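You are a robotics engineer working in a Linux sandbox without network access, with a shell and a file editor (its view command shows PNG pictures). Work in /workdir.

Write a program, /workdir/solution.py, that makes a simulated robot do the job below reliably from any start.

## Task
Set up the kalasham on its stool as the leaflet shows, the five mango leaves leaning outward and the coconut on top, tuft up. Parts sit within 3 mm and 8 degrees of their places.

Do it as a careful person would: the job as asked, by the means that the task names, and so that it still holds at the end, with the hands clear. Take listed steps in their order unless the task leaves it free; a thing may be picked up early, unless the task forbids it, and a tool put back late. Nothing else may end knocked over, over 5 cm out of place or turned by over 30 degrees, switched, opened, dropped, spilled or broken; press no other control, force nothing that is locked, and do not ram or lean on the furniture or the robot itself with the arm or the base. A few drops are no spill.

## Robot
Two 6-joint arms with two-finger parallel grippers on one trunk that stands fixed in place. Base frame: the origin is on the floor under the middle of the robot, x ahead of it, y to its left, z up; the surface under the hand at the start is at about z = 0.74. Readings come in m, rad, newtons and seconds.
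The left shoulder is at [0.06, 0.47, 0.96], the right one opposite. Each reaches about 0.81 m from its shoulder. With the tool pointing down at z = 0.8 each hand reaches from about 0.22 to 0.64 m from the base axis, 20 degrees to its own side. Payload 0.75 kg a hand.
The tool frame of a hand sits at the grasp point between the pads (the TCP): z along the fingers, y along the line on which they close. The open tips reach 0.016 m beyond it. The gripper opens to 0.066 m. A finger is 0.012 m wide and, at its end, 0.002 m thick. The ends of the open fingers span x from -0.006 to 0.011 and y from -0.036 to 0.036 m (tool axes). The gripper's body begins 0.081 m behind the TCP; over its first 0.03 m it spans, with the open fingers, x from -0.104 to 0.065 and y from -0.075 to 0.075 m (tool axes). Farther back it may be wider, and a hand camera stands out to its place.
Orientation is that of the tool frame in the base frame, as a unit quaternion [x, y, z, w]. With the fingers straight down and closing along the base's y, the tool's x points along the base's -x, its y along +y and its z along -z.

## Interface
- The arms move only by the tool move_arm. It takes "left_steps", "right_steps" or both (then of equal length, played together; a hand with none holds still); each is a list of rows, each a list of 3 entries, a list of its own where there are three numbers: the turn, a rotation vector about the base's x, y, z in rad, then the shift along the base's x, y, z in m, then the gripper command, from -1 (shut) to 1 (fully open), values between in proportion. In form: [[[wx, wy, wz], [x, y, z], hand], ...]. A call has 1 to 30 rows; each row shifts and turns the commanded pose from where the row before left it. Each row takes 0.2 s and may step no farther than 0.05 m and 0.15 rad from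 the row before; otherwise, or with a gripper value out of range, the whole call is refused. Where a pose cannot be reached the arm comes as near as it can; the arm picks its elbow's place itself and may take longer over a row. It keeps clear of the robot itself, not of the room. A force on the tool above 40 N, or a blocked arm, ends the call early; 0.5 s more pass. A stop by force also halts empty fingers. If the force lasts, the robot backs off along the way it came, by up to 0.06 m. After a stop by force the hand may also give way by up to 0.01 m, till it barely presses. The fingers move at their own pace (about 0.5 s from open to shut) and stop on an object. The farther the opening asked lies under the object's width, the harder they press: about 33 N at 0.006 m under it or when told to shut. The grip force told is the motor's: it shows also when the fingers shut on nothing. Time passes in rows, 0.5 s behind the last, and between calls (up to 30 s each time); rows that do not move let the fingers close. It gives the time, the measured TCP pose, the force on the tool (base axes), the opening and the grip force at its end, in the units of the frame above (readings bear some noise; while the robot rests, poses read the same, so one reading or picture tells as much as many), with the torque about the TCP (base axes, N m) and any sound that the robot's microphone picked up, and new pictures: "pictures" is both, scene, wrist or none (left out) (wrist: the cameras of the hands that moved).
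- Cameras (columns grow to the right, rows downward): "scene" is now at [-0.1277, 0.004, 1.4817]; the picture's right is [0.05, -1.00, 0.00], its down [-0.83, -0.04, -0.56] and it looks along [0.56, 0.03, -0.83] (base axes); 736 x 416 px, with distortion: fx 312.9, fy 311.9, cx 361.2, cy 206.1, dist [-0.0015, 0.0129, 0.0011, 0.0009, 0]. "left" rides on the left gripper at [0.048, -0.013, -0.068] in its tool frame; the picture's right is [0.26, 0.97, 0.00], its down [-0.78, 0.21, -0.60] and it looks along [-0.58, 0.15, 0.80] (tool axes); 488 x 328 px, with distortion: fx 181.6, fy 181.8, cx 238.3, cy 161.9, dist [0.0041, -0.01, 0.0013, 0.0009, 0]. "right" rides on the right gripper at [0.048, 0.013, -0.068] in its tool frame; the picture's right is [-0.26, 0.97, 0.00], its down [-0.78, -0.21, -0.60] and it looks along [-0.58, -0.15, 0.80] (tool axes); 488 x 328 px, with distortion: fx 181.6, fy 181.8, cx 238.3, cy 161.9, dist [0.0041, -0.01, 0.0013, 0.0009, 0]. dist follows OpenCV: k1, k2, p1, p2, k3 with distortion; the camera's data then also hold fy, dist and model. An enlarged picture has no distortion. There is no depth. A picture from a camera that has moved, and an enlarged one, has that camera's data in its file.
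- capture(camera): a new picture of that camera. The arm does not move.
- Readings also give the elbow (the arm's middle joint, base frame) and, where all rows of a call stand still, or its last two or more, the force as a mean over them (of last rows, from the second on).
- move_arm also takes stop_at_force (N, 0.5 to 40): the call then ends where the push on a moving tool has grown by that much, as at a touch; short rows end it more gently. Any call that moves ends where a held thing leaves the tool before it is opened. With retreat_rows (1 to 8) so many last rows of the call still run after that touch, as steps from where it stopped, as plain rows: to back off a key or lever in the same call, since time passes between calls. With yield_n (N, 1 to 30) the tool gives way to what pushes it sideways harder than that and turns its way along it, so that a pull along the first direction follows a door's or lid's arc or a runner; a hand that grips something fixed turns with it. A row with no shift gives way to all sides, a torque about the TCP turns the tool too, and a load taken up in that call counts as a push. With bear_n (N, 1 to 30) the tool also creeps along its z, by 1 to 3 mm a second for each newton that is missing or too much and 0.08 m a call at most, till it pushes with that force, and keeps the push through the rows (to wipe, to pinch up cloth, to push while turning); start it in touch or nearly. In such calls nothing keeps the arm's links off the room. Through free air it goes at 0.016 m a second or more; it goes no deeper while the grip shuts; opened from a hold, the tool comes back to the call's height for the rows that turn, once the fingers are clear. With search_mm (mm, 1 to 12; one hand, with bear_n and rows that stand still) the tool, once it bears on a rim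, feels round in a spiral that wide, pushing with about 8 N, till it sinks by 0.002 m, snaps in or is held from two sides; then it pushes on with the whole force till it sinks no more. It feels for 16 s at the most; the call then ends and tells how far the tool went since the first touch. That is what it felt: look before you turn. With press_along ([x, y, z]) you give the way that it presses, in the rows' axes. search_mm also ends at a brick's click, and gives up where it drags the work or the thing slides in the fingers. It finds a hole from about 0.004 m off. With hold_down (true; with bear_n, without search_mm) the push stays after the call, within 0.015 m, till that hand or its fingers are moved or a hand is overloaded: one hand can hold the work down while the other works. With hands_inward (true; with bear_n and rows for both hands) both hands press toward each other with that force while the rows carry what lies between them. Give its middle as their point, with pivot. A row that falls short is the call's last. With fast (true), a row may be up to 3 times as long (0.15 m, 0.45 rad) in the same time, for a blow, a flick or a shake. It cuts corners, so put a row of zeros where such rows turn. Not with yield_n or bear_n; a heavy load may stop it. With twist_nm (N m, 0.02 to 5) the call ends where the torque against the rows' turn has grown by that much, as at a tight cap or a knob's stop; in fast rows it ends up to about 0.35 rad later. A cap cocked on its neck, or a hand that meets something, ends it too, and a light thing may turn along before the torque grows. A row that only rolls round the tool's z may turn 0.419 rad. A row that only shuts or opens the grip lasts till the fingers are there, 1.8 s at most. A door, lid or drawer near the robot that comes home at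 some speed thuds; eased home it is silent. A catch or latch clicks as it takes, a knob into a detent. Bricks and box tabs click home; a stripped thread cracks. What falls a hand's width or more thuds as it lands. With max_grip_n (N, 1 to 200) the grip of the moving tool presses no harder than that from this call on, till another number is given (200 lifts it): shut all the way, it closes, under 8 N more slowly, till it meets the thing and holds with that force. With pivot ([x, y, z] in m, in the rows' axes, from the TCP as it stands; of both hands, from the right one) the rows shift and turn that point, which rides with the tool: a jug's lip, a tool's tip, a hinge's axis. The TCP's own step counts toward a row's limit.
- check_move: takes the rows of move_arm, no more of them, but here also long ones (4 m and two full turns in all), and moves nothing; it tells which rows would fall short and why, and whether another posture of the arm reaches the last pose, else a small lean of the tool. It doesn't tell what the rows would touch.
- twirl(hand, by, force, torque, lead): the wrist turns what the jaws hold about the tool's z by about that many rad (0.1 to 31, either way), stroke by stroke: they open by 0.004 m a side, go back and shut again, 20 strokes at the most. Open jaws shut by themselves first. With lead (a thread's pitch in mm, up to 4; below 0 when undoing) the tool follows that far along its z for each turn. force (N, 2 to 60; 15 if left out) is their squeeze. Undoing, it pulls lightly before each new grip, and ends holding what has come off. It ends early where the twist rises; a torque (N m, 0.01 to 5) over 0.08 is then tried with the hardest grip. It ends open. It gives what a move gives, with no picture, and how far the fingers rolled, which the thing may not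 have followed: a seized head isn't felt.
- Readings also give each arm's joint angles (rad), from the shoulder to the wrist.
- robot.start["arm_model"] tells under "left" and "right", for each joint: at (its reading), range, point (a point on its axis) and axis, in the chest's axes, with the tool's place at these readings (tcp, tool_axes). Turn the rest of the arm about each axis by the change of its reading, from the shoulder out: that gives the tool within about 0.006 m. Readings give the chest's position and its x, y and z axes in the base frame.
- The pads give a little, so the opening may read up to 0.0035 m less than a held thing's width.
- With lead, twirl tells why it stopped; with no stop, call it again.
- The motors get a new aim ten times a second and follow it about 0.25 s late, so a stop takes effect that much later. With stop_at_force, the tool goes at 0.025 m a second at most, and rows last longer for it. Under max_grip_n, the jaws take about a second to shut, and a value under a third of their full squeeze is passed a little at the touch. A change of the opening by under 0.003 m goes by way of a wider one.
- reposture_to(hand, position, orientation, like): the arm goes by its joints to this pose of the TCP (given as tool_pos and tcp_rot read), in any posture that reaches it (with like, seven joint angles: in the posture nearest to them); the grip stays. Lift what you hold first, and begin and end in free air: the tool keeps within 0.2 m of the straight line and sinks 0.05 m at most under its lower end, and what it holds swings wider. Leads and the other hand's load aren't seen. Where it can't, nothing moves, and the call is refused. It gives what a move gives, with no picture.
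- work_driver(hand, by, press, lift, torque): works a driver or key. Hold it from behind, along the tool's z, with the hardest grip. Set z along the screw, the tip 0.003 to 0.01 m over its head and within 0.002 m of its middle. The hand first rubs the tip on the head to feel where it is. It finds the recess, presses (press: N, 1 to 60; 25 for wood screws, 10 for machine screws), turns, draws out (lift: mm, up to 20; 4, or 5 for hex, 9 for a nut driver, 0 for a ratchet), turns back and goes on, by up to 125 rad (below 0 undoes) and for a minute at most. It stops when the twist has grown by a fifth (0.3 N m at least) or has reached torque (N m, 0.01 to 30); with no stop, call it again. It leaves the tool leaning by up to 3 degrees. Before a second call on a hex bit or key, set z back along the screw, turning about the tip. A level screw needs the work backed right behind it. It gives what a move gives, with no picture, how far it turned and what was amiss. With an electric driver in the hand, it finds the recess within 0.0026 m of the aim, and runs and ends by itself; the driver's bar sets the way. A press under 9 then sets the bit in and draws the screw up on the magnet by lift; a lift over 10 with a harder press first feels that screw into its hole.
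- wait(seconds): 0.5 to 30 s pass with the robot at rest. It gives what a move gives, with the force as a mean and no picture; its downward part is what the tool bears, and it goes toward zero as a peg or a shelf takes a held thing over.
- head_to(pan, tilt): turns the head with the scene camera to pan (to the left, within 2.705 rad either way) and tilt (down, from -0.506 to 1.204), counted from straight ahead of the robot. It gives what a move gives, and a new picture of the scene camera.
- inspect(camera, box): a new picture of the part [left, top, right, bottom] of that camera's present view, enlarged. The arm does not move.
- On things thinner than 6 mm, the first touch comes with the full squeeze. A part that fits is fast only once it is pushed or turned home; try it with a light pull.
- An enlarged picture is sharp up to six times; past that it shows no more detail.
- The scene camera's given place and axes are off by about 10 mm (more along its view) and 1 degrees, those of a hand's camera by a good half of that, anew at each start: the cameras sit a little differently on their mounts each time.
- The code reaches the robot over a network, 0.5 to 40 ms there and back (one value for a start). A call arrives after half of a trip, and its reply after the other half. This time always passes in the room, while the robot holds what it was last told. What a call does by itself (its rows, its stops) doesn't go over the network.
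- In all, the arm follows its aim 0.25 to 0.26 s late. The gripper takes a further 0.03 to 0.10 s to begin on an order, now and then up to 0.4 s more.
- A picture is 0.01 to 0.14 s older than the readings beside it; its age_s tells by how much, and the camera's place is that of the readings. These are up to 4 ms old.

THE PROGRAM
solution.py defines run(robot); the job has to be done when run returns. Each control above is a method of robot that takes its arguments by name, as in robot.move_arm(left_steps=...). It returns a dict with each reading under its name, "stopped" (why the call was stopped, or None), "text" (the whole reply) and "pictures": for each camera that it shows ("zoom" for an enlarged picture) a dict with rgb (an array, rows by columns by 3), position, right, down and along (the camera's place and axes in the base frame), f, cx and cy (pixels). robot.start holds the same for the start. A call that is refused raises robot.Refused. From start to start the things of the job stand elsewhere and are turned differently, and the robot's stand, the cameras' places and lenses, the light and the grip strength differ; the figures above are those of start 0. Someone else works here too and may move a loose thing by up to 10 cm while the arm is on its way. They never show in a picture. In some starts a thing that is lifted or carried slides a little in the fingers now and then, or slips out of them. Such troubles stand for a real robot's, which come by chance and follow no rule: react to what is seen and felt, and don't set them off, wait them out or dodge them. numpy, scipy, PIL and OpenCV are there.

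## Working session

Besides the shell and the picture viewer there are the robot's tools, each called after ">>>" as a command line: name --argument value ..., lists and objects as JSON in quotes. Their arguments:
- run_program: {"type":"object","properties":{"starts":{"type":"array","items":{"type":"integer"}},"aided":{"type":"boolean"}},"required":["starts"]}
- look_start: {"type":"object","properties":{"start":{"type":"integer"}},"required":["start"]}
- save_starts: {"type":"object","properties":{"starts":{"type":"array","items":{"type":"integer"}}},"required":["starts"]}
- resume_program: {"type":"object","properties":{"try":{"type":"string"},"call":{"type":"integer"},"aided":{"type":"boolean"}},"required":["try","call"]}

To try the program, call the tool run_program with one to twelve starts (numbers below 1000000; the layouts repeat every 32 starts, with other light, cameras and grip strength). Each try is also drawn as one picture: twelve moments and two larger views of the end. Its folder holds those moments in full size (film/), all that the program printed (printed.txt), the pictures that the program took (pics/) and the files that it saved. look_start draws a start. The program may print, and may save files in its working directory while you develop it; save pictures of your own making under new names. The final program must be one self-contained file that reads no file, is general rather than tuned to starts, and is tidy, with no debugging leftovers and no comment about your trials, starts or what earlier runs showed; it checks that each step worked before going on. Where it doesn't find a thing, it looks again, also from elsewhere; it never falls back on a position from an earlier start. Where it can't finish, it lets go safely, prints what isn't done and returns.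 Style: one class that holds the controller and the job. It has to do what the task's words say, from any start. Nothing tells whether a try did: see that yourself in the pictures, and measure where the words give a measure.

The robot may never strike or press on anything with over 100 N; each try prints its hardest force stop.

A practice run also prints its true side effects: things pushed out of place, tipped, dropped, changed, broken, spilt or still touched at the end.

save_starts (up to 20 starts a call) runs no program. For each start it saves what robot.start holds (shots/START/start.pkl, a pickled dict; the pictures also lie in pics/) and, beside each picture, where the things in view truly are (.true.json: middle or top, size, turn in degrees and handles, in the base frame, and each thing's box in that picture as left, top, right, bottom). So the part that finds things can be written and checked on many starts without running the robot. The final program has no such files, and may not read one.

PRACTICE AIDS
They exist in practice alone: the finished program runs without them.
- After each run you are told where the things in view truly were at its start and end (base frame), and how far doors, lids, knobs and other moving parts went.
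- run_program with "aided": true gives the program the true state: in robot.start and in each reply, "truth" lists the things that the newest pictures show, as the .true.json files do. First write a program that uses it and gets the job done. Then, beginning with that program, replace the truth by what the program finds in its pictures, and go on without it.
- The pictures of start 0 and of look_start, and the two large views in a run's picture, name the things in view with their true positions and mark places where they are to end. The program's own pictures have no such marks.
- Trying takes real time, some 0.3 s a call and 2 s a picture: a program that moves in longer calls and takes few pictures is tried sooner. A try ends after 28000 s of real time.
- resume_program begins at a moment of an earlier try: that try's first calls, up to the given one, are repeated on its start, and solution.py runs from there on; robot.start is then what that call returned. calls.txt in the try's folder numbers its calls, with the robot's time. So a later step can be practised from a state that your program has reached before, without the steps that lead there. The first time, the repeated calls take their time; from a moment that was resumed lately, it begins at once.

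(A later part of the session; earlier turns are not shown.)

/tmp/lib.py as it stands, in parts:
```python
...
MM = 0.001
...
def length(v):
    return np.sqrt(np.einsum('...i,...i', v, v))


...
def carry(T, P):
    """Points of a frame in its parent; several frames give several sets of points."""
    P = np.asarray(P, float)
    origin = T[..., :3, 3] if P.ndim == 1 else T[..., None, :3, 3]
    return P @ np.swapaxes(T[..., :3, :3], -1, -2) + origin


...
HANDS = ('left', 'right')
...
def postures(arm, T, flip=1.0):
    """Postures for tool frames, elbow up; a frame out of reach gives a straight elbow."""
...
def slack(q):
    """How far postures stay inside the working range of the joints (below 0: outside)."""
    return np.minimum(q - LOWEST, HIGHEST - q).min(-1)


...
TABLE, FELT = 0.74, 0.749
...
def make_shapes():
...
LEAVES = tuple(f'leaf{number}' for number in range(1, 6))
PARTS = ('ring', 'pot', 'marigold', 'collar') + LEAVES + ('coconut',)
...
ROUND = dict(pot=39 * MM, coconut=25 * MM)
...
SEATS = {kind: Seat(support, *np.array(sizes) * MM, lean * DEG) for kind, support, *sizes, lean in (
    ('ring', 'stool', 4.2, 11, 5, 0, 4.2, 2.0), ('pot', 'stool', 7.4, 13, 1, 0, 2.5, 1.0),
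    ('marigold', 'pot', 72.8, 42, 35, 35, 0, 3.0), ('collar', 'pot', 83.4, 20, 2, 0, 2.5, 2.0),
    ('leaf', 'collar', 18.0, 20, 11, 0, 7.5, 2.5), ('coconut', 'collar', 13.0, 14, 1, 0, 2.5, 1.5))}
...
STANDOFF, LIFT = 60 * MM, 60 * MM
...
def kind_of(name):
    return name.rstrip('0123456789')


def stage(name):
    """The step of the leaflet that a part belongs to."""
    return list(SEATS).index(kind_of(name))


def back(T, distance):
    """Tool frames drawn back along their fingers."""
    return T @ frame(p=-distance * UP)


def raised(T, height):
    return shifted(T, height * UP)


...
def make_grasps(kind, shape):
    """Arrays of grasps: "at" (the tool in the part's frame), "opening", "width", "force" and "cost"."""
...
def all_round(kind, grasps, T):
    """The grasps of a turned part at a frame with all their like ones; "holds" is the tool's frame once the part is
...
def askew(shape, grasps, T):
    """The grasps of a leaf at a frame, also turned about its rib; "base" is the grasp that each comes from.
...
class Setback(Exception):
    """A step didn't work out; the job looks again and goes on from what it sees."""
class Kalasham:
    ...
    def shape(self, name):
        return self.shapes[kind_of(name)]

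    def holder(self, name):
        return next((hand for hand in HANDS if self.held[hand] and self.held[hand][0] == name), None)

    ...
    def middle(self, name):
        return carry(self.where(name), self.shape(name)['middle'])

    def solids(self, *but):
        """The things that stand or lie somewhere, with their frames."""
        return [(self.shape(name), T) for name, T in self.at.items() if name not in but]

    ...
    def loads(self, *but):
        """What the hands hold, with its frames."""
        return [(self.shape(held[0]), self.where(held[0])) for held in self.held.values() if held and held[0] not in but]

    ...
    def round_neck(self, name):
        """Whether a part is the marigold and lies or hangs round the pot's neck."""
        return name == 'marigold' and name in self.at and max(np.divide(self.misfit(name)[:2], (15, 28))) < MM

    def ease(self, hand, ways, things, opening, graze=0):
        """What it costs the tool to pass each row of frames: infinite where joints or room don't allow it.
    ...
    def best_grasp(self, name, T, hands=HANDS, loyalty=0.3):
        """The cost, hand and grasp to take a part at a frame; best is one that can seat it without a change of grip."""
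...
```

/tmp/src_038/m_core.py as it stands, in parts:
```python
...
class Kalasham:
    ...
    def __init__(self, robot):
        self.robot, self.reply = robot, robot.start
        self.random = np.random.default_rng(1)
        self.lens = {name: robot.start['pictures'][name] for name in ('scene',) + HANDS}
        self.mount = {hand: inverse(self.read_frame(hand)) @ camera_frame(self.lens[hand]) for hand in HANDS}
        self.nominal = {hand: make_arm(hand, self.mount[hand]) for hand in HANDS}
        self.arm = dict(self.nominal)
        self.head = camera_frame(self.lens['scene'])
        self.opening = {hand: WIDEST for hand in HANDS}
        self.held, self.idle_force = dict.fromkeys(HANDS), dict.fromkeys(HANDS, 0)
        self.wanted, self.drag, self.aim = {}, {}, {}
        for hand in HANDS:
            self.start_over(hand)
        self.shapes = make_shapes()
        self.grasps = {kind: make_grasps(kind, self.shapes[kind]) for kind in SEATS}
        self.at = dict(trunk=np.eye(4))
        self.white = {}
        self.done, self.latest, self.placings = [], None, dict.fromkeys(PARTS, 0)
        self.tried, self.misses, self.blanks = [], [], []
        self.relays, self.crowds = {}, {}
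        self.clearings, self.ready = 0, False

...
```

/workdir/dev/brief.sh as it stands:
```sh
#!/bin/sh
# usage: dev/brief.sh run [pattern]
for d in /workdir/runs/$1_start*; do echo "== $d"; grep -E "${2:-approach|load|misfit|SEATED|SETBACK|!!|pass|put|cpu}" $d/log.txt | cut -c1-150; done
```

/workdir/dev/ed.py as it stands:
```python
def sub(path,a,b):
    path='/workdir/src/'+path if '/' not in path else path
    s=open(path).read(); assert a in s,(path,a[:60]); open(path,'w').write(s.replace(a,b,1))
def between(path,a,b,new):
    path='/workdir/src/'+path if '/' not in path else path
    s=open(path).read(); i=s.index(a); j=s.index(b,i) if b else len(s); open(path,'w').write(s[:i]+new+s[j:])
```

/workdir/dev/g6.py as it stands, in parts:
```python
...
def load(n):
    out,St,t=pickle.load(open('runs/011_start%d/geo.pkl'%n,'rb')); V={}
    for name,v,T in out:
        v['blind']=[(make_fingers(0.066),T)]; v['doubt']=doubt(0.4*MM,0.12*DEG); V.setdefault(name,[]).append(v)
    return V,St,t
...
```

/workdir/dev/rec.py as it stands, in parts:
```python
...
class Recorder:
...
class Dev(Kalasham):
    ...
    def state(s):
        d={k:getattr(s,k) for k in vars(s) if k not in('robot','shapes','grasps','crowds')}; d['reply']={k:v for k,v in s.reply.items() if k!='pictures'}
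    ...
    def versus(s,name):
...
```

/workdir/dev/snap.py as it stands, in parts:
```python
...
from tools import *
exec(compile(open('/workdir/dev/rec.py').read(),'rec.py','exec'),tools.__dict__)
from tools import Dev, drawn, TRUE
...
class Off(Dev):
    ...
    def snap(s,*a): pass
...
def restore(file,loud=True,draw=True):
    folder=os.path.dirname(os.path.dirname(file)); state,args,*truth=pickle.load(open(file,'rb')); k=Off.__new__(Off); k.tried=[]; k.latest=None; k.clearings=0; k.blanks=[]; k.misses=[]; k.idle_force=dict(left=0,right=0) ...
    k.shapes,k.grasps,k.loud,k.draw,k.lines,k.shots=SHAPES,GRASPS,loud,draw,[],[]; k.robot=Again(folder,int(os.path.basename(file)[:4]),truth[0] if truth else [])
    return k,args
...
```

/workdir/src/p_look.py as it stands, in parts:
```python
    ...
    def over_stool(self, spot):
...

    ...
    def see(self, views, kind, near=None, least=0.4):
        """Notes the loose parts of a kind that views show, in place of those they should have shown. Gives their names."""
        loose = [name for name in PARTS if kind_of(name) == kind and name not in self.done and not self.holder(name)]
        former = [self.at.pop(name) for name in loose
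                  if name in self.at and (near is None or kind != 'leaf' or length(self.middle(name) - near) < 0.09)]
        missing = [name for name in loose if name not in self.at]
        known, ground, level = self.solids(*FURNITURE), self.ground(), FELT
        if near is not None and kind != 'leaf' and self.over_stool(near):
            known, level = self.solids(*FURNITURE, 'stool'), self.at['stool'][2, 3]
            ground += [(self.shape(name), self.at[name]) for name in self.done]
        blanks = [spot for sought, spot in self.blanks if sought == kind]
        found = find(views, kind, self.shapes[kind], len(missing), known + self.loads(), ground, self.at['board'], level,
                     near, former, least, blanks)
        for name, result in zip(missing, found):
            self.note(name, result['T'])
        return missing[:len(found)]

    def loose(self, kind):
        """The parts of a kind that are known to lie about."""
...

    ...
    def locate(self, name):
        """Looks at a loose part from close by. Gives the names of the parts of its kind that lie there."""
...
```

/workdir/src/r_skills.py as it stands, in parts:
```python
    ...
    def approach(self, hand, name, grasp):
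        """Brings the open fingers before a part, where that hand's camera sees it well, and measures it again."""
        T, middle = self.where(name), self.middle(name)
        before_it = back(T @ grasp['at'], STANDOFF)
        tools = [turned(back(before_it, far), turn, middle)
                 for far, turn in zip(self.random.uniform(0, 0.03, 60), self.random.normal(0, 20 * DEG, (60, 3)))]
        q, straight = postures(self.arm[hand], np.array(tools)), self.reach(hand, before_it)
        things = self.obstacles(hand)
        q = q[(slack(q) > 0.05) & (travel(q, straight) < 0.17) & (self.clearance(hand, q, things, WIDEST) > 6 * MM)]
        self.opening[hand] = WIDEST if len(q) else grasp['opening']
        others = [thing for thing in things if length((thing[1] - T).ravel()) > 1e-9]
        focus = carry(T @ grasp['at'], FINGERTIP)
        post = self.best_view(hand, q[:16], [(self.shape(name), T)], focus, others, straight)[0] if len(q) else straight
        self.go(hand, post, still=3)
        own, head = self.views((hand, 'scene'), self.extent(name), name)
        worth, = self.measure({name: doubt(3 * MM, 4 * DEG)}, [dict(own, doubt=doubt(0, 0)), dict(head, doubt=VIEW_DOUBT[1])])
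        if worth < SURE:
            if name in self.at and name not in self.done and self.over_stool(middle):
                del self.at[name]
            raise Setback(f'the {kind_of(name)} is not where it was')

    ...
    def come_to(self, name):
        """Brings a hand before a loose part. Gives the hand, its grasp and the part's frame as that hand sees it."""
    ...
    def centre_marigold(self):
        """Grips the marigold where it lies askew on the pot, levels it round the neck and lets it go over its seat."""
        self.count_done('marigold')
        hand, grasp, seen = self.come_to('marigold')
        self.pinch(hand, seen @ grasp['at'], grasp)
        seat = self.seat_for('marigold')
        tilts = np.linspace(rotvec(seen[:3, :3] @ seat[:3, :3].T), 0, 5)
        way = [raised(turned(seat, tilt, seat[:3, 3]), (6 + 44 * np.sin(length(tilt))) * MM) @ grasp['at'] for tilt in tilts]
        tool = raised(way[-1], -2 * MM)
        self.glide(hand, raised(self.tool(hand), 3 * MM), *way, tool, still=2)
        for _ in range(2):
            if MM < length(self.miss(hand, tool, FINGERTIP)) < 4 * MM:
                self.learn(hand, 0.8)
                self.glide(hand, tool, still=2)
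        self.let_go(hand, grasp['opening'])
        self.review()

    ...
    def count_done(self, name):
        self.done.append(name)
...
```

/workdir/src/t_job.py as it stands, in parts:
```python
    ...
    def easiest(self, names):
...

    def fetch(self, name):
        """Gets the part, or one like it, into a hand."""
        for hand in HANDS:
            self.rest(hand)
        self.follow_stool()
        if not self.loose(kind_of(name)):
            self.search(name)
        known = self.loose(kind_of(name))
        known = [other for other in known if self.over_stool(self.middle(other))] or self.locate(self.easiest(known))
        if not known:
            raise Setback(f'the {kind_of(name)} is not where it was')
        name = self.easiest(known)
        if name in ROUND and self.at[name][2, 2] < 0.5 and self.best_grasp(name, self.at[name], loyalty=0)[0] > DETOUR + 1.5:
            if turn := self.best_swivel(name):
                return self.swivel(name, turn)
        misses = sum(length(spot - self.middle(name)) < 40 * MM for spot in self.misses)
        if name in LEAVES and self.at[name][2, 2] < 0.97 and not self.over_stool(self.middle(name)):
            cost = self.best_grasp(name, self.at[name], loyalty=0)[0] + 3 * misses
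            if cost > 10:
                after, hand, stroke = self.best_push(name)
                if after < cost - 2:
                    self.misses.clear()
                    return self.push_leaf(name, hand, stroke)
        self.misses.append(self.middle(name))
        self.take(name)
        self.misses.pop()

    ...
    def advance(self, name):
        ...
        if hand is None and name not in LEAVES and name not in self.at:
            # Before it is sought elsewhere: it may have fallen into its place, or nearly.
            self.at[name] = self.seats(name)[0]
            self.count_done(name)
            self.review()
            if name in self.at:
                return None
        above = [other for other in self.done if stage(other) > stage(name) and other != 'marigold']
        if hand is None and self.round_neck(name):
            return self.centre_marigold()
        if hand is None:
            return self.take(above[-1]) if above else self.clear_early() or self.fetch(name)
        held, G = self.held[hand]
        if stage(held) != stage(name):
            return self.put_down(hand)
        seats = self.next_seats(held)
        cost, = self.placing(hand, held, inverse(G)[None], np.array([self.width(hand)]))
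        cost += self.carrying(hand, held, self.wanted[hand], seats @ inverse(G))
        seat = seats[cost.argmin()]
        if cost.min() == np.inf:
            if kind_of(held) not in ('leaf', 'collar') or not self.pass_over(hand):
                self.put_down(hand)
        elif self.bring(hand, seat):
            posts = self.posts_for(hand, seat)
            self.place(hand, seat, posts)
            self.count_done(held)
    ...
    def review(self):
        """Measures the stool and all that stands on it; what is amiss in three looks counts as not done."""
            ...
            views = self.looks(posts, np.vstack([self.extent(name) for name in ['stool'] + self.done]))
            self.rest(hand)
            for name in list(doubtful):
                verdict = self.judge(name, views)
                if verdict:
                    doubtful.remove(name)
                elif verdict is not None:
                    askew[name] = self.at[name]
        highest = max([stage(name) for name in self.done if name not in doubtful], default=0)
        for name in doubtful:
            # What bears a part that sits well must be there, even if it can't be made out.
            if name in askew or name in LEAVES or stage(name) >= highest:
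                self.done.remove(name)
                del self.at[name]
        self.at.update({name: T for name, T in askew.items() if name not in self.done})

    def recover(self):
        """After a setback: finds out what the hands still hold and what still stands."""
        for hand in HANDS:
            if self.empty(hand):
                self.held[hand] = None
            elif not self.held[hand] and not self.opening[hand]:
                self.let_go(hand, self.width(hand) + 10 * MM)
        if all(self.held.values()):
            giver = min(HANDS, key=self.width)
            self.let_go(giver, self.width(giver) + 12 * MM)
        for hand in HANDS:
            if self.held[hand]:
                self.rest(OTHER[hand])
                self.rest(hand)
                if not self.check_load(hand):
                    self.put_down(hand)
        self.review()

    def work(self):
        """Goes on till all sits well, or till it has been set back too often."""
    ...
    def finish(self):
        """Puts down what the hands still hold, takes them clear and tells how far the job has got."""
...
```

>>> run_program --starts '[400,401,402,403]' --aided true

```text
start 400: the program ran to its end; ended at 1092 s after 571 calls; force stops 0; side effects: none; picture: runs/040_start400/film.png
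truly, at the start (base frame, m): kalasham stool middle [0.562, -0.031, 0.764], turned 167.0 degrees; brass pot ring middle [0.316, -0.055, 0.757], turned 83.0 degrees; kalasham pot middle [0.563, 0.186, 0.798], turned -178.0 degrees; marigold ring middle [0.378, 0.204, 0.757], turned -128.0 degrees; brass leaf collar middle [0.396, -0.209, 0.765], turned -58.0 degrees; enamel mango leaf middle [0.392, -0.109, 0.751], turned 81.0 degrees; enamel mango leaf middle [0.532, -0.268, 0.753], turned -1.0 degrees; enamel mango leaf middle [0.439, -0.308, 0.751], turned -157.0 degrees; enamel mango leaf middle [0.527, -0.36, 0.753], turned 96.0 degrees; enamel mango leaf middle [0.579, -0.364, 0.748], turned -30.0 degrees; turmeric coconut middle [0.37, 0.349, 0.817], turned 67.0 degrees; red felt board middle [0.495, -0.009, 0.753], turned -91.0 degrees
truly, at the end (base frame, m): kalasham stool middle [0.562, -0.031, 0.764], turned 167.0 degrees; brass pot ring middle [0.563, -0.03, 0.783], turned -48.0 degrees; kalasham pot middle [0.558, -0.033, 0.837], turned -34.0 degrees; marigold ring middle [0.378, 0.204, 0.757], turned -128.0 degrees; brass leaf collar middle [0.396, -0.209, 0.765], turned -58.0 degrees; enamel mango leaf middle [0.392, -0.109, 0.751], turned 81.0 degrees; enamel mango leaf middle [0.533, -0.268, 0.753], turned -1.0 degrees; enamel mango leaf middle [0.439, -0.308, 0.751], turned -157.0 degrees; enamel mango leaf middle [0.527, -0.36, 0.753], turned 96.0 degrees; enamel mango leaf middle [0.579, -0.364, 0.748], turned -30.0 degrees; turmeric coconut middle [0.37, 0.349, 0.817], turned 67.0 degrees
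1 done

start 401: the program ran to its end; ended at 1485 s after 795 calls; force stops 0; side effects: kalasham pot on the floor; picture: runs/040_start401/film.png
truly, at the start (base frame, m): kalasham stool middle [0.488, -0.039, 0.764], turned -5.0 degrees; brass pot ring middle [0.328, -0.096, 0.76], turned 31.0 degrees; kalasham pot middle [0.605, 0.138, 0.798], turned 72.0 degrees; marigold ring middle [0.433, 0.182, 0.757], turned 178.0 degrees; brass leaf collar middle [0.383, -0.352, 0.765], turned 40.0 degrees; enamel mango leaf middle [0.611, -0.402, 0.746], turned -64.0 degrees; enamel mango leaf middle [0.478, -0.202, 0.751], turned -150.0 degrees; enamel mango leaf middle [0.493, -0.402, 0.756], turned -142.0 degrees; enamel mango leaf middle [0.602, -0.304, 0.751], turned 3.0 degrees; enamel mango leaf middle [0.339, -0.216, 0.747], turned -4.0 degrees; turmeric coconut middle [0.601, 0.298, 0.817], turned 124.0 degrees; red felt board middle [0.492, -0.077, 0.753], turned -93.0 degrees
truly, at the end (base frame, m): kalasham stool middle [0.488, -0.039, 0.764], turned -5.0 degrees; brass pot ring middle [0.487, -0.039, 0.783], turned -109.0 degrees; kalasham pot middle [0.371, -0.073, 0.049], turned 16.0 degrees; marigold ring middle [0.433, 0.182, 0.757], turned 178.0 degrees; brass leaf collar middle [0.383, -0.352, 0.765], turned 40.0 degrees; enamel mango leaf middle [0.611, -0.402, 0.746], turned -64.0 degrees; enamel mango leaf middle [0.478, -0.202, 0.751], turned -150.0 degrees; enamel mango leaf middle [0.493, -0.402, 0.756], turned -142.0 degrees; enamel mango leaf middle [0.602, -0.304, 0.751], turned 3.0 degrees; enamel mango leaf middle [0.339, -0.216, 0.747], turned -4.0 degrees; turmeric coconut middle [0.601, 0.298, 0.817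], turned 124.0 degrees
1 done

start 402: the program ran to its end; ended at 1539 s after 825 calls; force stops 0; side effects: none; picture: runs/040_start402/film.png
truly, at the start (base frame, m): kalasham stool middle [0.566, -0.08, 0.764], turned 118.0 degrees; brass pot ring middle [0.322, 0.042, 0.757], turned -14.0 degrees; kalasham pot middle [0.57, 0.115, 0.798], turned -90.0 degrees; marigold ring middle [0.383, 0.301, 0.757], turned -143.0 degrees; brass leaf collar middle [0.344, -0.172, 0.765], turned 99.0 degrees; enamel mango leaf middle [0.652, -0.274, 0.747], turned 105.0 degrees; enamel mango leaf middle [0.59, -0.444, 0.746], turned 89.0 degrees; enamel mango leaf middle [0.372, -0.279, 0.746], turned 144.0 degrees; enamel mango leaf middle [0.461, -0.397, 0.751], turned 21.0 degrees; enamel mango leaf middle [0.626, -0.364, 0.751], turned -163.0 degrees; turmeric coconut middle [0.617, 0.321, 0.817], turned -1.0 degrees; red felt board middle [0.5, -0.06, 0.753], turned -90.0 degrees
truly, at the end (base frame, m): kalasham stool middle [0.484, -0.074, 0.764], turned 118.0 degrees; brass pot ring middle [0.484, -0.073, 0.783], turned -112.0 degrees; kalasham pot middle [0.484, -0.072, 0.835], turned -128.0 degrees; marigold ring middle [0.383, 0.301, 0.757], turned -143.0 degrees; brass leaf collar middle [0.344, -0.172, 0.765], turned 99.0 degrees; enamel mango leaf middle [0.652, -0.274, 0.747], turned 105.0 degrees; enamel mango leaf middle [0.59, -0.444, 0.746], turned 89.0 degrees; enamel mango leaf middle [0.372, -0.279, 0.746], turned 144.0 degrees; enamel mango leaf middle [0.461, -0.396, 0.751], turned 21.0 degrees; enamel mango leaf middle [0.626, -0.364, 0.751], turned -163.0 degrees; turmeric coconut middle [0.617, 0.321, 0.817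], turned -1.0 degrees
0 done

start 403: the program ran to its end; ended at 783 s after 443 calls; force stops 2, the hardest at 40 N; side effects: none; picture: runs/040_start403/film.png
truly, at the start (base frame, m): kalasham stool middle [0.431, -0.031, 0.764], turned -13.0 degrees; brass pot ring middle [0.34, 0.167, 0.76], turned -1.0 degrees; kalasham pot middle [0.524, 0.132, 0.798], turned 94.0 degrees; marigold ring middle [0.38, 0.28, 0.757], turned -90.0 degrees; brass leaf collar middle [0.354, -0.228, 0.765], turned 153.0 degrees; enamel mango leaf middle [0.532, -0.149, 0.751], turned -36.0 degrees; enamel mango leaf middle [0.58, -0.212, 0.746], turned 58.0 degrees; enamel mango leaf middle [0.44, -0.392, 0.755], turned -78.0 degrees; enamel mango leaf middle [0.542, -0.297, 0.751], turned -127.0 degrees; enamel mango leaf middle [0.374, -0.33, 0.751], turned 154.0 degrees; turmeric coconut middle [0.535, 0.3, 0.82], turned -90.0 degrees; red felt board middle [0.45, -0.01, 0.753], turned -90.0 degrees; kalasham leaflet middle [0.755, -0.091, 0.873], turned -94.0 degrees
truly, at the end (base frame, m): kalasham stool middle [0.431, -0.032, 0.764], turned -13.0 degrees; brass pot ring middle [0.432, -0.033, 0.783], turned 88.0 degrees; kalasham pot middle [0.38, 0.018, 0.829], turned 48.0 degrees; marigold ring middle [0.38, 0.28, 0.757], turned -90.0 degrees; brass leaf collar middle [0.354, -0.228, 0.765], turned 153.0 degrees; enamel mango leaf middle [0.532, -0.149, 0.751], turned -36.0 degrees; enamel mango leaf middle [0.58, -0.212, 0.746], turned 58.0 degrees; enamel mango leaf middle [0.44, -0.392, 0.755], turned -78.0 degrees; enamel mango leaf middle [0.542, -0.297, 0.751], turned -127.0 degrees; enamel mango leaf middle [0.374, -0.33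, 0.751], turned 154.0 degrees; turmeric coconut middle [0.535, 0.3, 0.82], turned -90.0 degrees
0 done
```

```bash
cd /workdir; dev/brief.sh 040 "SETB|!!|put|CENTRE|PUSH|BARRED|pass|SWIVEL|cpu|END|SEATED|DROPPED|see (ring|pot) .*\['|approach|reviewed \['" | cut -c1-125 | awk 'NR<=400' > /tmp/b.txt; awk '/start400/,/start401/' /tmp/b.txt | head -70
```

```text
== /workdir/runs/040_start400
  56  102s   see pot scene ['pot 0.78 err[-1  0  1] tilt 0/0']
  56  102s   see ring scene ['ring 0.73 err[ 0  0 -1] tilt 9/10']
  60  116s   see ring right ['ring 0.68 err[ 0  0 -1] tilt 9/10']
  60  116s approach right ring w8 tip [24. 22.  2.] cost 0.7
  77  151s DROPPED ring [-9.  1.  0.]
  77  151s SETBACK Setback: dropped.
  84  167s reviewed ['ring']
  88  172s   see pot left ['pot 0.84 err[0 1 0] tilt 0/0']
  88  172s approach left pot w3 tip [-18. -20.  91.] cost 0.0
 105  200s DROPPED pot [ 0. 21.  0.]
 105  200s SETBACK Setback: dropped.
 111  214s reviewed ['ring']
 124  250s reviewed ['ring']
 137  250s   see pot scene ['pot 0.79 err[-1  1  0] tilt 52/52']
 140  260s   see pot left ['pot 0.83 err[ 1  1 -2] tilt 52/52']
 140  260s approach left pot w3 tip [  1. -27.  91.] cost 0.0
 157  290s DROPPED pot [15.  3.  0.]
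 157  290s SETBACK Setback: dropped.
 197  364s   see ring scene ['ring 0.55 err[ 91 -21 -25] tilt 89/0']
 200  374s SETBACK Setback: the ring is not where it was.
 239  442s   see ring right ['ring 0.40 err[-180 -186  -20] tilt 13/0']
 243  449s SETBACK Setback: the ring is not where it was.
 331  615s   see pot scene ['pot 0.45 err[ 52  -4 -40] tilt 39/34']
 331  615s SETBACK Setback: the ring is not to be found.
 343  654s reviewed ['ring']
 344  654s approach right pot w3 tip [23. 13. 90.] cost 0.0
 347  660s SETBACK Setback: the pot is not where it was.
 387  737s   see ring scene ['ring 0.47 err[ 95 -17 -22] tilt 7/0']
 390  747s SETBACK Setback: the ring is not where it was.
 430  820s   see ring right ['ring 0.56 err[-168 -183  -20] tilt 9/0']
 434  826s SETBACK Setback: the ring is not where it was.
 522  994s   see pot scene ['pot 0.64 err[ 54   1 -40] tilt 114/66']
 522  994s SETBACK Setback: the ring is not to be found.
 538 1031s approach right ring w8 tip [ 24. -22.   2.] cost 0.7
 541 1038s SETBACK Setback: the ring is not where it was.
 548 1049s reviewed ['ring']
 549 1049s SETBACK Setback: there is no way to grasp the pot.
 554 1060s reviewed ['ring']
 555 1060s SETBACK Setback: there is no way to grasp the pot.
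 560 1070s reviewed ['ring']
 561 1070s SETBACK Setback: there is no way to grasp the pot.
 570 1090s reviewed ['ring']
 571 1090s SETBACK Setback: there is no way to grasp the pot.
 571 1090s END Not in place: pot, marigold, collar, leaf1, leaf2, leaf3, leaf4, leaf5, coconut.
 571 1090s cpu 154.940506118
== /workdir/runs/040_start401
```

```bash
cd /workdir && awk '/start402/,/start403/' /tmp/b.txt | head -60; awk '/start403/,/xxx/' /tmp/b.txt | head -60
```

```text
== /workdir/runs/040_start402
  54  112s   see pot scene ['pot 0.76 err[-1  1  1] tilt 0/0']
  54  112s   see ring scene ['ring 0.69 err[-1 -1 -1] tilt 9/10']
  58  122s   see ring left ['ring 0.66 err[-2 -1  0] tilt 10/10']
  59  126s approach right ring w7 tip [32. -5.  1.] cost 0.3
  73  151s DROPPED ring [-6. 10.  0.]
  73  151s SETBACK Setback: dropped.
  90  167s reviewed ['ring']
  94  172s   see pot left ['pot 0.84 err[-1  0  1] tilt 0/0']
  94  172s approach left pot w3 tip [-26.   8.  91.] cost 0.0
 112  203s DROPPED pot [5. 7. 0.]
 112  203s SETBACK Setback: dropped.
 149  275s   see ring scene ['ring 0.52 err[104  -9 -23] tilt 7/0']
 152  284s SETBACK Setback: the ring is not where it was.
 236  432s   see pot scene ['pot 0.61 err[ 46  -4 -41] tilt 5/0']
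 236  432s SETBACK Setback: the ring is not to be found.
 252  472s approach right ring w5 tip [31.  8.  1.] cost 0.2
 255  479s SETBACK Setback: the ring is not where it was.
 307  554s   see ring right ['ring 0.41 err[-120 -103  -22] tilt 4/0']
 311  562s SETBACK Setback: the ring is not where it was.
 395  715s   see pot scene ['pot 0.61 err[ 45  -5 -41] tilt 4/0']
 395  715s SETBACK Setback: the ring is not to be found.
 479  868s   see pot scene ['pot 0.63 err[ 45  -4 -40] tilt 4/0']
 479  868s SETBACK Setback: the ring is not to be found.
 495  903s approach right ring w7 tip [32. -3.  1.] cost 0.3
 498  910s SETBACK Setback: the ring is not where it was.
 514  944s approach right ring w5 tip [32.  0.  1.] cost 0.2
 517  950s SETBACK Setback: the ring is not where it was.
 601 1108s   see pot scene ['pot 0.63 err[ 45  -4 -41] tilt 5/0']
 601 1108s SETBACK Setback: the ring is not to be found.
 612 1133s reviewed ['ring']
 613 1133s approach right pot w3 tip [ -0. -27.  90.] cost 0.0
 616 1138s SETBACK Setback: the pot is not where it was.
 653 1213s   see ring scene ['ring 0.51 err[104  -8 -22] tilt 7/0']
 656 1221s SETBACK Setback: the ring is not where it was.
 740 1383s   see pot scene ['pot 0.60 err[ 45  -4 -40] tilt 5/0']
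 740 1383s SETBACK Setback: the ring is not to be found.
 824 1529s   see pot scene ['pot 0.60 err[ 45  -4 -40] tilt 5/0']
 824 1529s SETBACK Setback: the ring is not to be found.
 825 1538s END Not in place: ring, pot, marigold, collar, leaf1, leaf2, leaf3, leaf4, leaf5, coconut.
 825 1538s cpu 187.122153859
== /workdir/runs/040_start403
== /workdir/runs/040_start403
  49  107s   see pot scene ['pot 0.75 err[1 0 1] tilt 0/0']
  49  107s   see ring scene ['ring 0.72 err[0 1 0] tilt 1/0']
  53  119s   see ring left ['ring 0.61 err[0 0 1] tilt 1/0']
  53  119s approach left ring w7 tip [ 26. -19.   1.] cost 0.3
  67  149s DROPPED ring [-16.  -8.   0.]
  67  149s SETBACK Setback: dropped.
  95  198s   see ring right ['ring 0.70 err[-1  0  1] tilt 11/11']
  95  198s approach right ring w5 tip [-23. -23.   1.] cost 0.2
 134  248s SEATED ring [-0.8 -0.9]
 140  264s   see pot left ['pot 0.80 err[1 0 0] tilt 0/0']
 140  264s approach left pot w3 tip [-15.  23.  91.] cost 0.0
 155  284s DROPPED pot [15. -9.  0.]
 155  284s SETBACK Setback: dropped.
 192  359s   see ring scene ['ring 0.59 err[81  8 -1] tilt 87/0']
 192  359s approach right ring w9 tip [-6. 33.  2.] cost 1.1
!! call 193 stopped in row 16 (right hand): the force on the tool passed its limit at 40 N (the readings are from after the s
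 193  368s SETBACK Setback: the right arm stopped: stopped in row 16 (right hand): the force on the tool passed its limit at 
 196  371s approach right ring w9 tip [-6. 33.  2.] cost 1.1
 199  376s SETBACK Setback: the ring is not where it was.
!! call 200 stopped in row 3 (right hand): the force on the tool passed its limit at 40 N (the readings are from after the st
 200  377s SETBACK Setback: the right arm stopped: stopped in row 3 (right hand): the force on the tool passed its limit at 4
 225  411s   see ring scene ['ring 0.49 err[-30  84   2] tilt 86/0']
 225  411s approach left ring w7 tip [-20.  25.   1.] cost 0.3
 228  421s SETBACK Setback: the ring is not where it was.
 253  461s   see ring scene ['ring 0.50 err[-36  86  -2] tilt 76/0']
 253  461s approach left ring w7 tip [-30.  11.   1.] cost 0.3
 256  471s SETBACK Setback: the ring is not where it was.
 281  506s   see ring scene ['ring 0.49 err[-29  84   2] tilt 86/0']
 281  506s approach left ring w7 tip [-20.  25.   1.] cost 0.3
 284  516s SETBACK Setback: the ring is not where it was.
 309  556s   see ring scene ['ring 0.46 err[-10  69 -23] tilt 8/0']
 312  564s SETBACK Setback: the ring is not where it was.
 340  611s   see ring right ['ring 0.47 err[-1  0  1] tilt 0/0']
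 340  611s approach right ring w5 tip [-28. -16.   1.] cost 0.2
 343  616s SETBACK Setback: the ring is not where it was.
 371  661s   see ring right ['ring 0.45 err[-1  0  1] tilt 1/0']
 371  661s approach right ring w5 tip [-16. -28.   1.] cost 0.2
 374  666s SETBACK Setback: the ring is not where it was.
 410  726s   see ring right ['ring 0.45 err[ -85 -211  -18] tilt 18/0']
 414  734s   see ring right ['ring 0.47 err[ -88 -211  -17] tilt 29/0']
 414  734s approach right ring w5 tip [32.  0.  1.] cost 0.2
 418  742s SETBACK Setback: the ring is not where it was.
 424  751s   see ring right ['ring 0.46 err[ -89 -210  -14] tilt 32/0']
 424  751s approach right ring w5 tip [31. -8.  1.] cost 0.2
 427  757s SETBACK Setback: the ring is not where it was.
 433  765s   see ring right ['ring 0.44 err[ -92 -208  -10] tilt 29/0']
 433  765s approach right ring w5 tip [32.  0.  1.] cost 0.2
 436  771s SETBACK Setback: the ring is not where it was.
 442  779s SETBACK Setback: the ring is not where it was.
 443  783s END Not in place: ring, pot, marigold, collar, leaf1, leaf2, leaf3, leaf4, leaf5, coconut.
 443  783s cpu 120.898782458
```

```bash
cd /workdir && awk '/start401/,/start402/' /tmp/b.txt | head -24; ls runs/040_start400/snap | grep -E "review|advance" | tr '\n' ' '; echo;  ls runs/040_start402/snap | grep review | head -4 | tr '\n' ' '; ls runs/040_start403/snap | grep review | head -5 | tr '\n' ' '; sed -n 60,173p src/g_grasps.py
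```

```text
== /workdir/runs/040_start401
  60  109s   see pot scene ['pot 0.79 err[ 2 -1  1] tilt 1/0']
  60  109s   see ring scene ['ring 0.66 err[0 2 0] tilt 14/16']
  64  121s   see ring right ['ring 0.66 err[-1  2  0] tilt 16/16']
  64  121s approach right ring w5 tip [32.  0.  1.] cost 0.2
  77  147s DROPPED ring [-8. 13.  0.]
  77  147s SETBACK Setback: dropped.
  93  186s approach right ring w7 tip [ 30. -11.   1.] cost 0.3
 142  256s SEATED ring [-0.9 -0.1]
 148  271s   see pot left ['pot 0.80 err[ 2 -1  1] tilt 0/0']
 148  271s approach left pot w3 tip [-13.  23.  90.] cost 0.0
 163  291s DROPPED pot [-1. 25.  0.]
 163  291s SETBACK Setback: dropped.
 169  306s reviewed ['ring']
 182  342s reviewed ['ring']
 199  342s   see pot scene ['pot 0.81 err[ 3 -1 -1] tilt 30/30']
 202  354s   see pot left ['pot 0.78 err[ 3 -1  0] tilt 30/30']
 202  354s approach left pot w3 tip [-15. -23.  91.] cost 0.0
!! call 217 None ['heard: thud, thud, thud']
 217  377s DROPPED pot [-34. -16.   0.]
 217  377s SETBACK Setback: dropped.
 223  391s reviewed ['ring']
 236  429s reviewed ['ring']
 312  557s SETBACK Setback: the pot is not to be found.
0056_advance.pkl 0073_advance.pkl 0077_review.pkl 0079_advance.pkl 0079_review.pkl 0084_advance.pkl 0100_advance.pkl 0105_review.pkl 0111_advance.pkl 0111_review.pkl 0152_advance.pkl 0157_review.pkl 0171_advance.pkl 0171_review.pkl 0200_review.pkl 0202_advance.pkl 0202_review.pkl 0243_review.pkl 0245_advance.pkl 0245_review.pkl 0331_review.pkl 0333_advance.pkl 0333_review.pkl 0343_advance.pkl 0347_review.pkl 0361_advance.pkl 0361_review.pkl 0390_review.pkl 0392_advance.pkl 0392_review.pkl 0434_review.pkl 0436_advance.pkl 0436_review.pkl 0522_review.pkl 0524_advance.pkl 0524_review.pkl 0537_advance.pkl 0541_review.pkl 0543_advance.pkl 0543_review.pkl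 0548_advance.pkl 0549_review.pkl 0554_advance.pkl 0555_review.pkl 0560_advance.pkl 0561_review.pkl 0570_advance.pkl 
0073_review.pkl 0085_review.pkl 0112_review.pkl 0126_review.pkl 0067_review.pkl 0069_review.pkl 0155_review.pkl 0169_review.pkl 0193_review.pkl     count = dict(leaf=1, collar=5).get(kind, 24)
    turns = spin(2, np.arange(count) * 2 * np.pi / count)
    return frame(np.vstack([turns, turns @ spin(0, np.pi)]) if kind in ('ring', 'marigold') else turns)


def pinches(kind, shape):
    """Ways to pinch a part (mm, degrees): point, closing line, approach, turns about the closing line,
    depths of the fingertips, width and cost."""
    leans = (0, 15, -15, 30, -30, 42, -42)
    if kind == 'ring':
        return [((32.5 - abs(lean) / 40, lean * (0.115 + abs(lean) / 420), 5), EX, -UP, (lean,), (7, 4), 5 + abs(lean) / 10,
                 (lean / 45) ** 2) for lean in leans]
    if kind == 'pot':
        flare = spin(1, 34 * DEG)
        return ([((0, 0, 84 - turn / 7), EY, EX, (turn,), (4,), 61, 1 + abs(turn) / 30) for turn in (-8, 0, 8, 15, 21)]
                + [((29.6, 0, 94.6), flare[:, 0], -flare[:, 2], leans[:5], (5, 3), 3, 0)])
    if kind == 'marigold':
        return [((43.8, 0, 0), spin(1, a * DEG)[:, 0], -spin(1, a * DEG)[:, 2], leans, (5, 3), 16, a / 100)
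                for a in (0, 10, 20, 45, 60, 70)]
    if kind == 'collar':
        between = heading(36 * DEG)
        return [((44.5, 0, 28), EX, -UP, leans, (6, 3.5), 9, 0), ((44.5, 0, 28), EY, -UP, leans + (55,), (6, 3.5), 14.4, 4.5),
                ((21.4, 0, 6), EX, UP, leans[:5], (6, 3.5), 3, 1), (45 * between + 17.5 * UP, UP, -between, leans[:3], (6,), 3, 1)]
    if kind == 'coconut':
        return [((0, 0, 119), EY, -UP, range(0, 46, 15), (11, 7), 28, 0), ((0, 0, 117), EY, -UP, range(60, 151, 15), (12, 8), 28, 0)]
    found = [((0, 0, 19), EX, EY, (0, 30, -30, 180, 150, 210), (6, 3.5), 3, 1.5),
             ((0, 0, 19), EY, EX, range(-15, 76, 15), (6, 3.5), 8, 1.5),
             ((0, 0, 7), EX, UP, range(-100, 101, 20), (5,), 3, 1.5), ((0, 0, 7), EY, EX, range(135, 346, 15), (5,), 8, 1.5)]
    for i in (28, 56, 84, 112):
        point, along = shape['spine'][i] / MM, shape['along'][i]
        found.append((point, np.cross(along, EY), EY, range(-45, 226, 15), (6, 0, -5), 2, i / 200))
        if 40 < i < 90:
            found.append((point, EY, np.cross(EY, along), range(-45, 46, 15), (6, 3), 2 * shape['half'][i] / MM, 1.0))
    return found


def make_grasps(kind, shape):
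    """Arrays of grasps: "at" (the tool in the part's frame), "opening", "width", "force" and "cost"."""
    rows = []
    for point, closing, approach, turns, depths, width, cost in pinches(kind, shape):
        for turn, depth, roll in zip(*combinations(turns, depths, (1, -1))):
            R = axes(rot(closing * turn * DEG) @ approach, roll * closing)
            opening = min((width + dict(collar=12, pot=12).get(kind, 16)) * MM, WIDEST)
            rows.append((frame(R, np.array(point) * MM + depth * MM * R[:, 2] - R @ FINGERTIP), opening, width * MM,
                         cost + (depths[0] - depth) / 14))
    grasps = dict(zip(('at', 'opening', 'width', 'cost'), map(np.array, zip(*rows))))
    # Squeezed hard by its narrow sides, a leaf's stem would roll over.
    grasps['force'] = np.where((kind == 'leaf') & (grasps['width'] == 8 * MM), 11, FULL_GRIP)
    free = [gripper_room(back(grasps['at'], far), grasps['opening'], [(shape, np.eye(4))]) for far in (0, 20 * MM)]
    return subset(grasps, np.min(free, 0) > 2 * MM * (kind == 'leaf'))


def subset(grasps, which):
    return {key: column[which] for key, column in grasps.items()}


def rise(kind, T):
    """How far a part is lifted off its place; a coconut that lies is stood up by its tuft."""
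    return LIFT + (60 * MM * (1 - T[2, 2]) if kind == 'coconut' else 0)


def swivelled(at, turns, point=FINGERTIP):
    """Tool frames turned about a point that rides with them."""
    R = Rotation.from_rotvec(turns).as_matrix() @ at[:, :3, :3]
    return frame(R, carry(at, point) - R @ point)


def all_round(kind, grasps, T):
    """The grasps of a turned part at a frame with all their like ones; "holds" is the tool's frame once the part is
    lifted, and "number" is the same for those that hold it alike.

    A coconut that lies is taken across its tuft, and swings round between the fingers till it hangs."""
    turns, lies = symmetries(kind), kind == 'coconut' and T[2, 2] < 0.8
    turn, number = combinations(range(len(turns)), range(len(grasps['at'])))
    at = turns[turn] @ grasps['at'][number]
    grasps = dict(subset(grasps, number), at=at, holds=at, number=number)
    if not lies:
        return grasps
    up, line = T[2, :3], at[:, :3, 1]
    hang = np.arctan2(np.cross(up, UP) @ line.T, up[2])
    holds = swivelled(at, line * (hang - np.clip(hang, -18 * DEG, 18 * DEG))[:, None], FINGERTIP - 9 * MM * UP)
    return subset(dict(grasps, holds=holds, number=np.arange(len(at)), cost=grasps['cost'] + 2 * np.abs(line @ up)),
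                  np.abs(at[:, 2, 2]) < 0.55)


def askew(shape, grasps, T):
    """The grasps of a leaf at a frame, also turned about its rib; "base" is the grasp that each comes from.

    Pinched askew, a leaf rolls till it lies flat between the pads; one taken by its rims may also stay as it is.
    In a slot it jams unless it is pulled close to its stem."""
    slotted = T[2, 2] > 0.97
    skew, base = combinations((0,) if slotted else (0, 13, -13, 26, -26, 39, -39, 52, -52), range(len(grasps['at'])))
    grasps = subset(grasps, base)
    tips, faces, rims = carry(grasps['at'], FINGERTIP), np.abs(grasps['at'][:, 1, 1]) < 0.5, grasps['width'] > 20 * MM
    i, stem = cKDTree(shape['spine']).query(tips)[1], tips[:, 2] < shape['spine'][0, 2] + 2 * MM
    rib, rolls = np.where(stem[:, None], UP, shape['along'][i]), rims & (skew != 0)
    at = swivelled(grasps['at'], rib * (skew * DEG)[:, None])
    roll = frame(Rotation.from_rotvec(rib * np.sign(skew)[:, None] * 90 * DEG).as_matrix(), shape['spine'][i])
    rolled = roll @ shifted(back(grasps['at'], -4 * MM), -shape['spine'][i])
    caught = (shape['half'][i] + np.sign(grasps['at'][:, 1, 2]) * tips[:, 1]) * np.cos(skew * DEG)
    slips = (faces & ~stem) * np.abs(skew) / 26 * (12 * MM / np.maximum(caught, MM)) ** 2
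    cost = (skew / 30) ** 2 + 1.8 * rolls + slips + slotted * np.abs(tips[:, 0]) / (3 * MM)
    return subset(dict(grasps, at=at, holds=np.where(rolls[:, None, None], rolled, grasps['at']), base=base,
                       number=np.where(rolls, np.arange(len(at)) + len(at), base), cost=grasps['cost'] + cost,
                       width=np.where(rolls, 2 * MM, grasps['width']), opening=grasps['opening'] + faces * np.abs(skew) * 0.35 * MM),
                  np.where(faces, stem | (caught > 6 * MM), np.abs(skew) < np.where(stem, 40, 30)))


def crowding(grasps, at, width):
    """What it costs to take each grasp of a part that another gripper holds: infinite if they would touch."""
    gripper = [(make_fingers(width + 12 * MM), at), (make_housing(), at)]
    free = np.min([gripper_room(back(grasps['at'], far), grasps['opening'], gripper) for far in (0, 20 * MM)], 0)
    return np.where(free > 4 * MM, np.exp(1 - np.abs(free) / (4 * MM)), np.inf)
```

```bash
cd /workdir && export OMP_NUM_THREADS=1 OPENBLAS_NUM_THREADS=1; python3 - <<'E'
import sys; sys.path.insert(0,'/workdir/dev')
from ed import *
f='src/t_job.py'
between(f,"        highest = max([stage(name) for name in self.done if name not in doubtful], default=0)","    def recover(self):",'''        # What bears a part that sits well must be there; what a stray part may hide is judged once that is taken up.
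        highest, self.unsure = max([stage(name) for name in self.done if name not in doubtful], default=0), False
        for name in reversed(doubtful):
            self.at[name] = askew.get(name, self.at[name])
            if any(stage(other) > stage(name) for other in self.strays()):
                self.unsure = True
            elif name in askew or name in LEAVES or stage(name) >= highest:
                self.done.remove(name)
                if name not in askew:
                    del self.at[name]

    def strays(self):
        """The parts, other than leaves, that lie askew on the stool or may have fallen there."""
        return [name for name in PARTS if name not in LEAVES and name not in self.done and not self.holder(name)
                and (name not in self.at or self.over_stool(self.middle(name)))]

''')
sub(f,'''        held, G = self.held[hand]
        if stage(held) != stage(name):''','''        held, G = self.held[hand]
        if self.unsure:
            self.review()
            self.unsure = False
            return None
        if stage(held) != stage(name):''')
sub('src/m_core.py',"self.clearings, self.ready = 0, False","self.clearings, self.ready, self.unsure = 0, False, False")
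f='src/p_look.py'
sub(f,'''        for name, result in zip(missing, found):
''','''        if level == FELT and kind != 'leaf':
            found = [result for result in found if not self.over_stool(carry(result['T'], self.shapes[kind]['middle']))]
        for name, result in zip(missing, found):
''')
sub('dev/snap.py',"k.tried=[];","k.tried=[]; k.unsure=False;")
E
cat > /tmp/a3.py <<'E'
import sys; sys.path.insert(0,'/workdir/dev')
from snap import *
k,args=restore('/workdir/runs/040_start400/snap/0548_advance.pkl',loud=True,draw=False)
T=k.at['pot']; print(T.round(3), k.versus('pot'), k.at.keys(), k.middle('ring'))
g=all_round('pot',k.grasps['pot'],T); things=k.solids('pot')+[(k.shape('pot'),T)]; tools=T@g['at']
for hand in HANDS:
    q=postures(k.arm[hand],tools); print(hand,(slack(q)>.04).sum(),len(q))
    ways=[back(tools,far) for far in (0,.01,.025,STANDOFF)]
    for n,w in enumerate(ways): print(n,(k.ease(hand,[w],things,g['opening'],.0025)<np.inf).sum(),end=' ')
    c=k.ease(hand,ways,things,g['opening'],.0025); print('all',(c<np.inf).sum(), 'lift',((c<np.inf)&(slack(postures(k.arm[hand],raised(tools,.06)))>.04)).sum())
print(k.best_grasp('pot',T)[:2])
E
python3 /tmp/a3.py; tail -30 runs/040_start400/log.txt | cut -c1-130 | head -24
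```

```text
[[-0.401  0.037  0.915  0.57 ]
 [ 0.003  0.999 -0.039 -0.03 ]
 [-0.916 -0.013 -0.401  0.816]
 [ 0.     0.     0.     1.   ]] err[ 52   0 -41] tilt 114/61 dict_keys(['trunk', 'board', 'table', 'wall', 'rack', 'stand', 'leaflet', 'stool', 'coconut', 'collar', 'marigold', 'pot', 'leaf1', 'leaf2', 'leaf3', 'leaf4', 'ring']) [ 0.566 -0.028  0.784]
left 0 624
0 0 1 0 2 0 3 0 all 0 lift 0
right 0 624
0 0 1 0 2 0 3 0 all 0 lift 0
(inf, None)
 550 1049s   posts 1
 554 1060s   fit ring 0.48 0.50/72 0.53/69 moved 1.0mm 1.5° err[-2  1  1] tilt 2/0
 554 1060s   fit stool 0.69 0.68/174 0.72/95 moved 0.1mm 0.0° err[-1  1  1] tilt 0/0
 554 1060s   misfit ring [-0.1  1.   0. ] 1.5°
 554 1060s reviewed ['ring']
 555 1060s   fit stool 0.69 0.69/173 moved 0.1mm 0.0° err[-1  1  1] tilt 0/0
 555 1060s SETBACK Setback: there is no way to grasp the pot.
 555 1060s review
 556 1060s   fit stool 0.67 0.68/173 moved 0.0mm 0.0° err[-1  1  1] tilt 0/0
 556 1060s   posts 1
 560 1070s   fit ring 0.52 0.49/73 0.63/60 moved 1.4mm 0.1° err[-1  1  1] tilt 0/0
 560 1070s   fit stool 0.72 0.67/174 0.82/104 moved 0.1mm 0.0° err[-1  1  1] tilt 0/0
 560 1070s   misfit ring [0.8 1.1 0.1] 0.1°
 560 1070s reviewed ['ring']
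 561 1070s   fit stool 0.67 0.67/174 moved 0.1mm 0.0° err[-1  1  1] tilt 0/0
 561 1070s SETBACK Setback: there is no way to grasp the pot.
 561 1070s review
 562 1070s   fit stool 0.69 0.69/174 moved 0.0mm 0.0° err[-1  1  1] tilt 0/0
 562 1070s   posts 1
 566 1079s   fit ring 0.32 0.47/96 0.34/87 moved 5.2mm 2.7° err[-2  0  1] tilt 0/0
 566 1079s   fit stool 0.71 0.68/175 0.74/146 moved 0.1mm 0.0° err[-1  1  1] tilt 0/0
 566 1079s   posts 1
 570 1090s   fit ring 0.54 0.53/72 0.57/69 moved 1.3mm 0.3° err[-1  1  1] tilt 0/0
 570 1090s   fit stool 0.73 0.69/174 0.79/131 moved 0.1mm 0.1° err[-1  1  1] tilt 0/0
```

```bash
cd /workdir && export OMP_NUM_THREADS=1 OPENBLAS_NUM_THREADS=1; python3 - <<'E'
import sys; sys.path.insert(0,'/workdir/dev')
from ed import *
sub('src/r_skills.py','''            if name in self.at and name not in self.done and self.over_stool(middle):
                del self.at[name]
''','')
f='src/t_job.py'
between(f,"        known = self.loose(kind_of(name))\n","        if name in ROUND and",'''        fallen = [other for other in self.loose(kind_of(name)) if self.over_stool(self.middle(other))]
        name = self.easiest(fallen or self.loose(kind_of(name)))
        if not fallen or self.missed(name) > 1:
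            found = self.locate(name)
            if not found:
                raise Setback(f'the {kind_of(name)} is not where it was')
            name = self.easiest(found)
''')
sub(f,"        misses = sum(length(spot - self.middle(name)) < 40 * MM for spot in self.misses)\n","")
sub(f,"loyalty=0)[0] + 3 * misses","loyalty=0)[0] + 3 * self.missed(name)")
sub(f,"    def fetch(self, name):",'''    def missed(self, name):
        """How often it has not worked to take a part up from where it is."""
        return sum(length(spot - self.middle(name)) < 40 * MM for spot in self.misses)

    def fetch(self, name):''')
sub(f,"if hand is None and self.round_neck(name):","if hand is None and self.round_neck(name) and self.missed(name) < 3:")
sub('src/r_skills.py','''        self.count_done('marigold')
        hand, grasp, seen = self.come_to('marigold')
''','''        self.count_done('marigold')
        self.misses.append(self.middle('marigold'))
        hand, grasp, seen = self.come_to('marigold')
''')
E
sed -n '/def centre_marigold/,/def pass_over/p' src/r_skills.py | head -12
```

```text
    def centre_marigold(self):
        """Grips the marigold where it lies askew on the pot, levels it round the neck and lets it go over its seat."""
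        self.count_done('marigold')
        self.misses.append(self.middle('marigold'))
        hand, grasp, seen = self.come_to('marigold')
        self.pinch(hand, seen @ grasp['at'], grasp)
        seat = self.seat_for('marigold')
        tilts = np.linspace(rotvec(seen[:3, :3] @ seat[:3, :3].T), 0, 5)
        way = [raised(turned(seat, tilt, seat[:3, 3]), (6 + 44 * np.sin(length(tilt))) * MM) @ grasp['at'] for tilt in tilts]
        tool = raised(way[-1], -2 * MM)
        self.glide(hand, raised(self.tool(hand), 3 * MM), *way, tool, still=2)
        for _ in range(2):
```

```bash
cd /workdir && export OMP_NUM_THREADS=1 OPENBLAS_NUM_THREADS=1; python3 - <<'E'
import sys; sys.path.insert(0,'/workdir/dev')
from ed import *
sub('src/t_job.py',"if hand is None and self.round_neck(name) and self.missed(name) < 3:","if hand is None and self.round_neck(name):")
sub('src/r_skills.py',"        self.misses.append(self.middle('marigold'))\n","")
E
cat > dev/resume.py <<'E'
"usage: resume.py SNAPFILE MORE_CALLS [until]: builds a harness that goes on from a snapshot (review or advance)"
import sys,pickle,base64,zlib,subprocess,os
f=sys.argv[1]; state,args,*_=pickle.load(open(f,'rb')); n=int(os.path.basename(f)[:4]); state.pop('reply')
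for k in('mine','left','armed'): state.pop(k,None)
until=sys.argv[3] if len(sys.argv)>3 else 'none'
open('/workdir/dev/t14.py','w').write(f'''import base64,zlib
STATE0={base64.b64encode(zlib.compress(pickle.dumps(state)))!r}
class On(Dev):
    most={int(sys.argv[2])}
    def advance(k,name):
        if name=={until!r}: raise StopIteration
        return super().advance(name)
def run(robot):
    k=On.__new__(On); k.robot=Recorder(robot); k.reply=robot.start; k.unsure=False; k.__dict__.update(pickle.loads(zlib.decompress(base64.b64decode(STATE0))))
    k.shapes=make_shapes(); k.grasps={{kind:make_grasps(kind,k.shapes[kind]) for kind in SEATS}}; k.crowds={{}}; k.patience=6
    with suppress(StopIteration):
        if {'review' in f}: k.review()
        k.work()
    k.finish(); print(len(k.done),'done')
''')
subprocess.run(['/workdir/dev/build.sh','t14']); print('resume at call',n)
E
python3 dev/resume.py runs/040_start403/snap/0155_review.pkl 160 marigold; sed -n 153,158p runs/040_start403/calls.txt | cut -c1-150
```

```text
resume at call 155
153 281.2 s inspect
154 282.7 s move_arm
155 284.4 s move_arm
156 288.0 s move_arm
157 288.0 s inspect
158 288.2 s inspect
```

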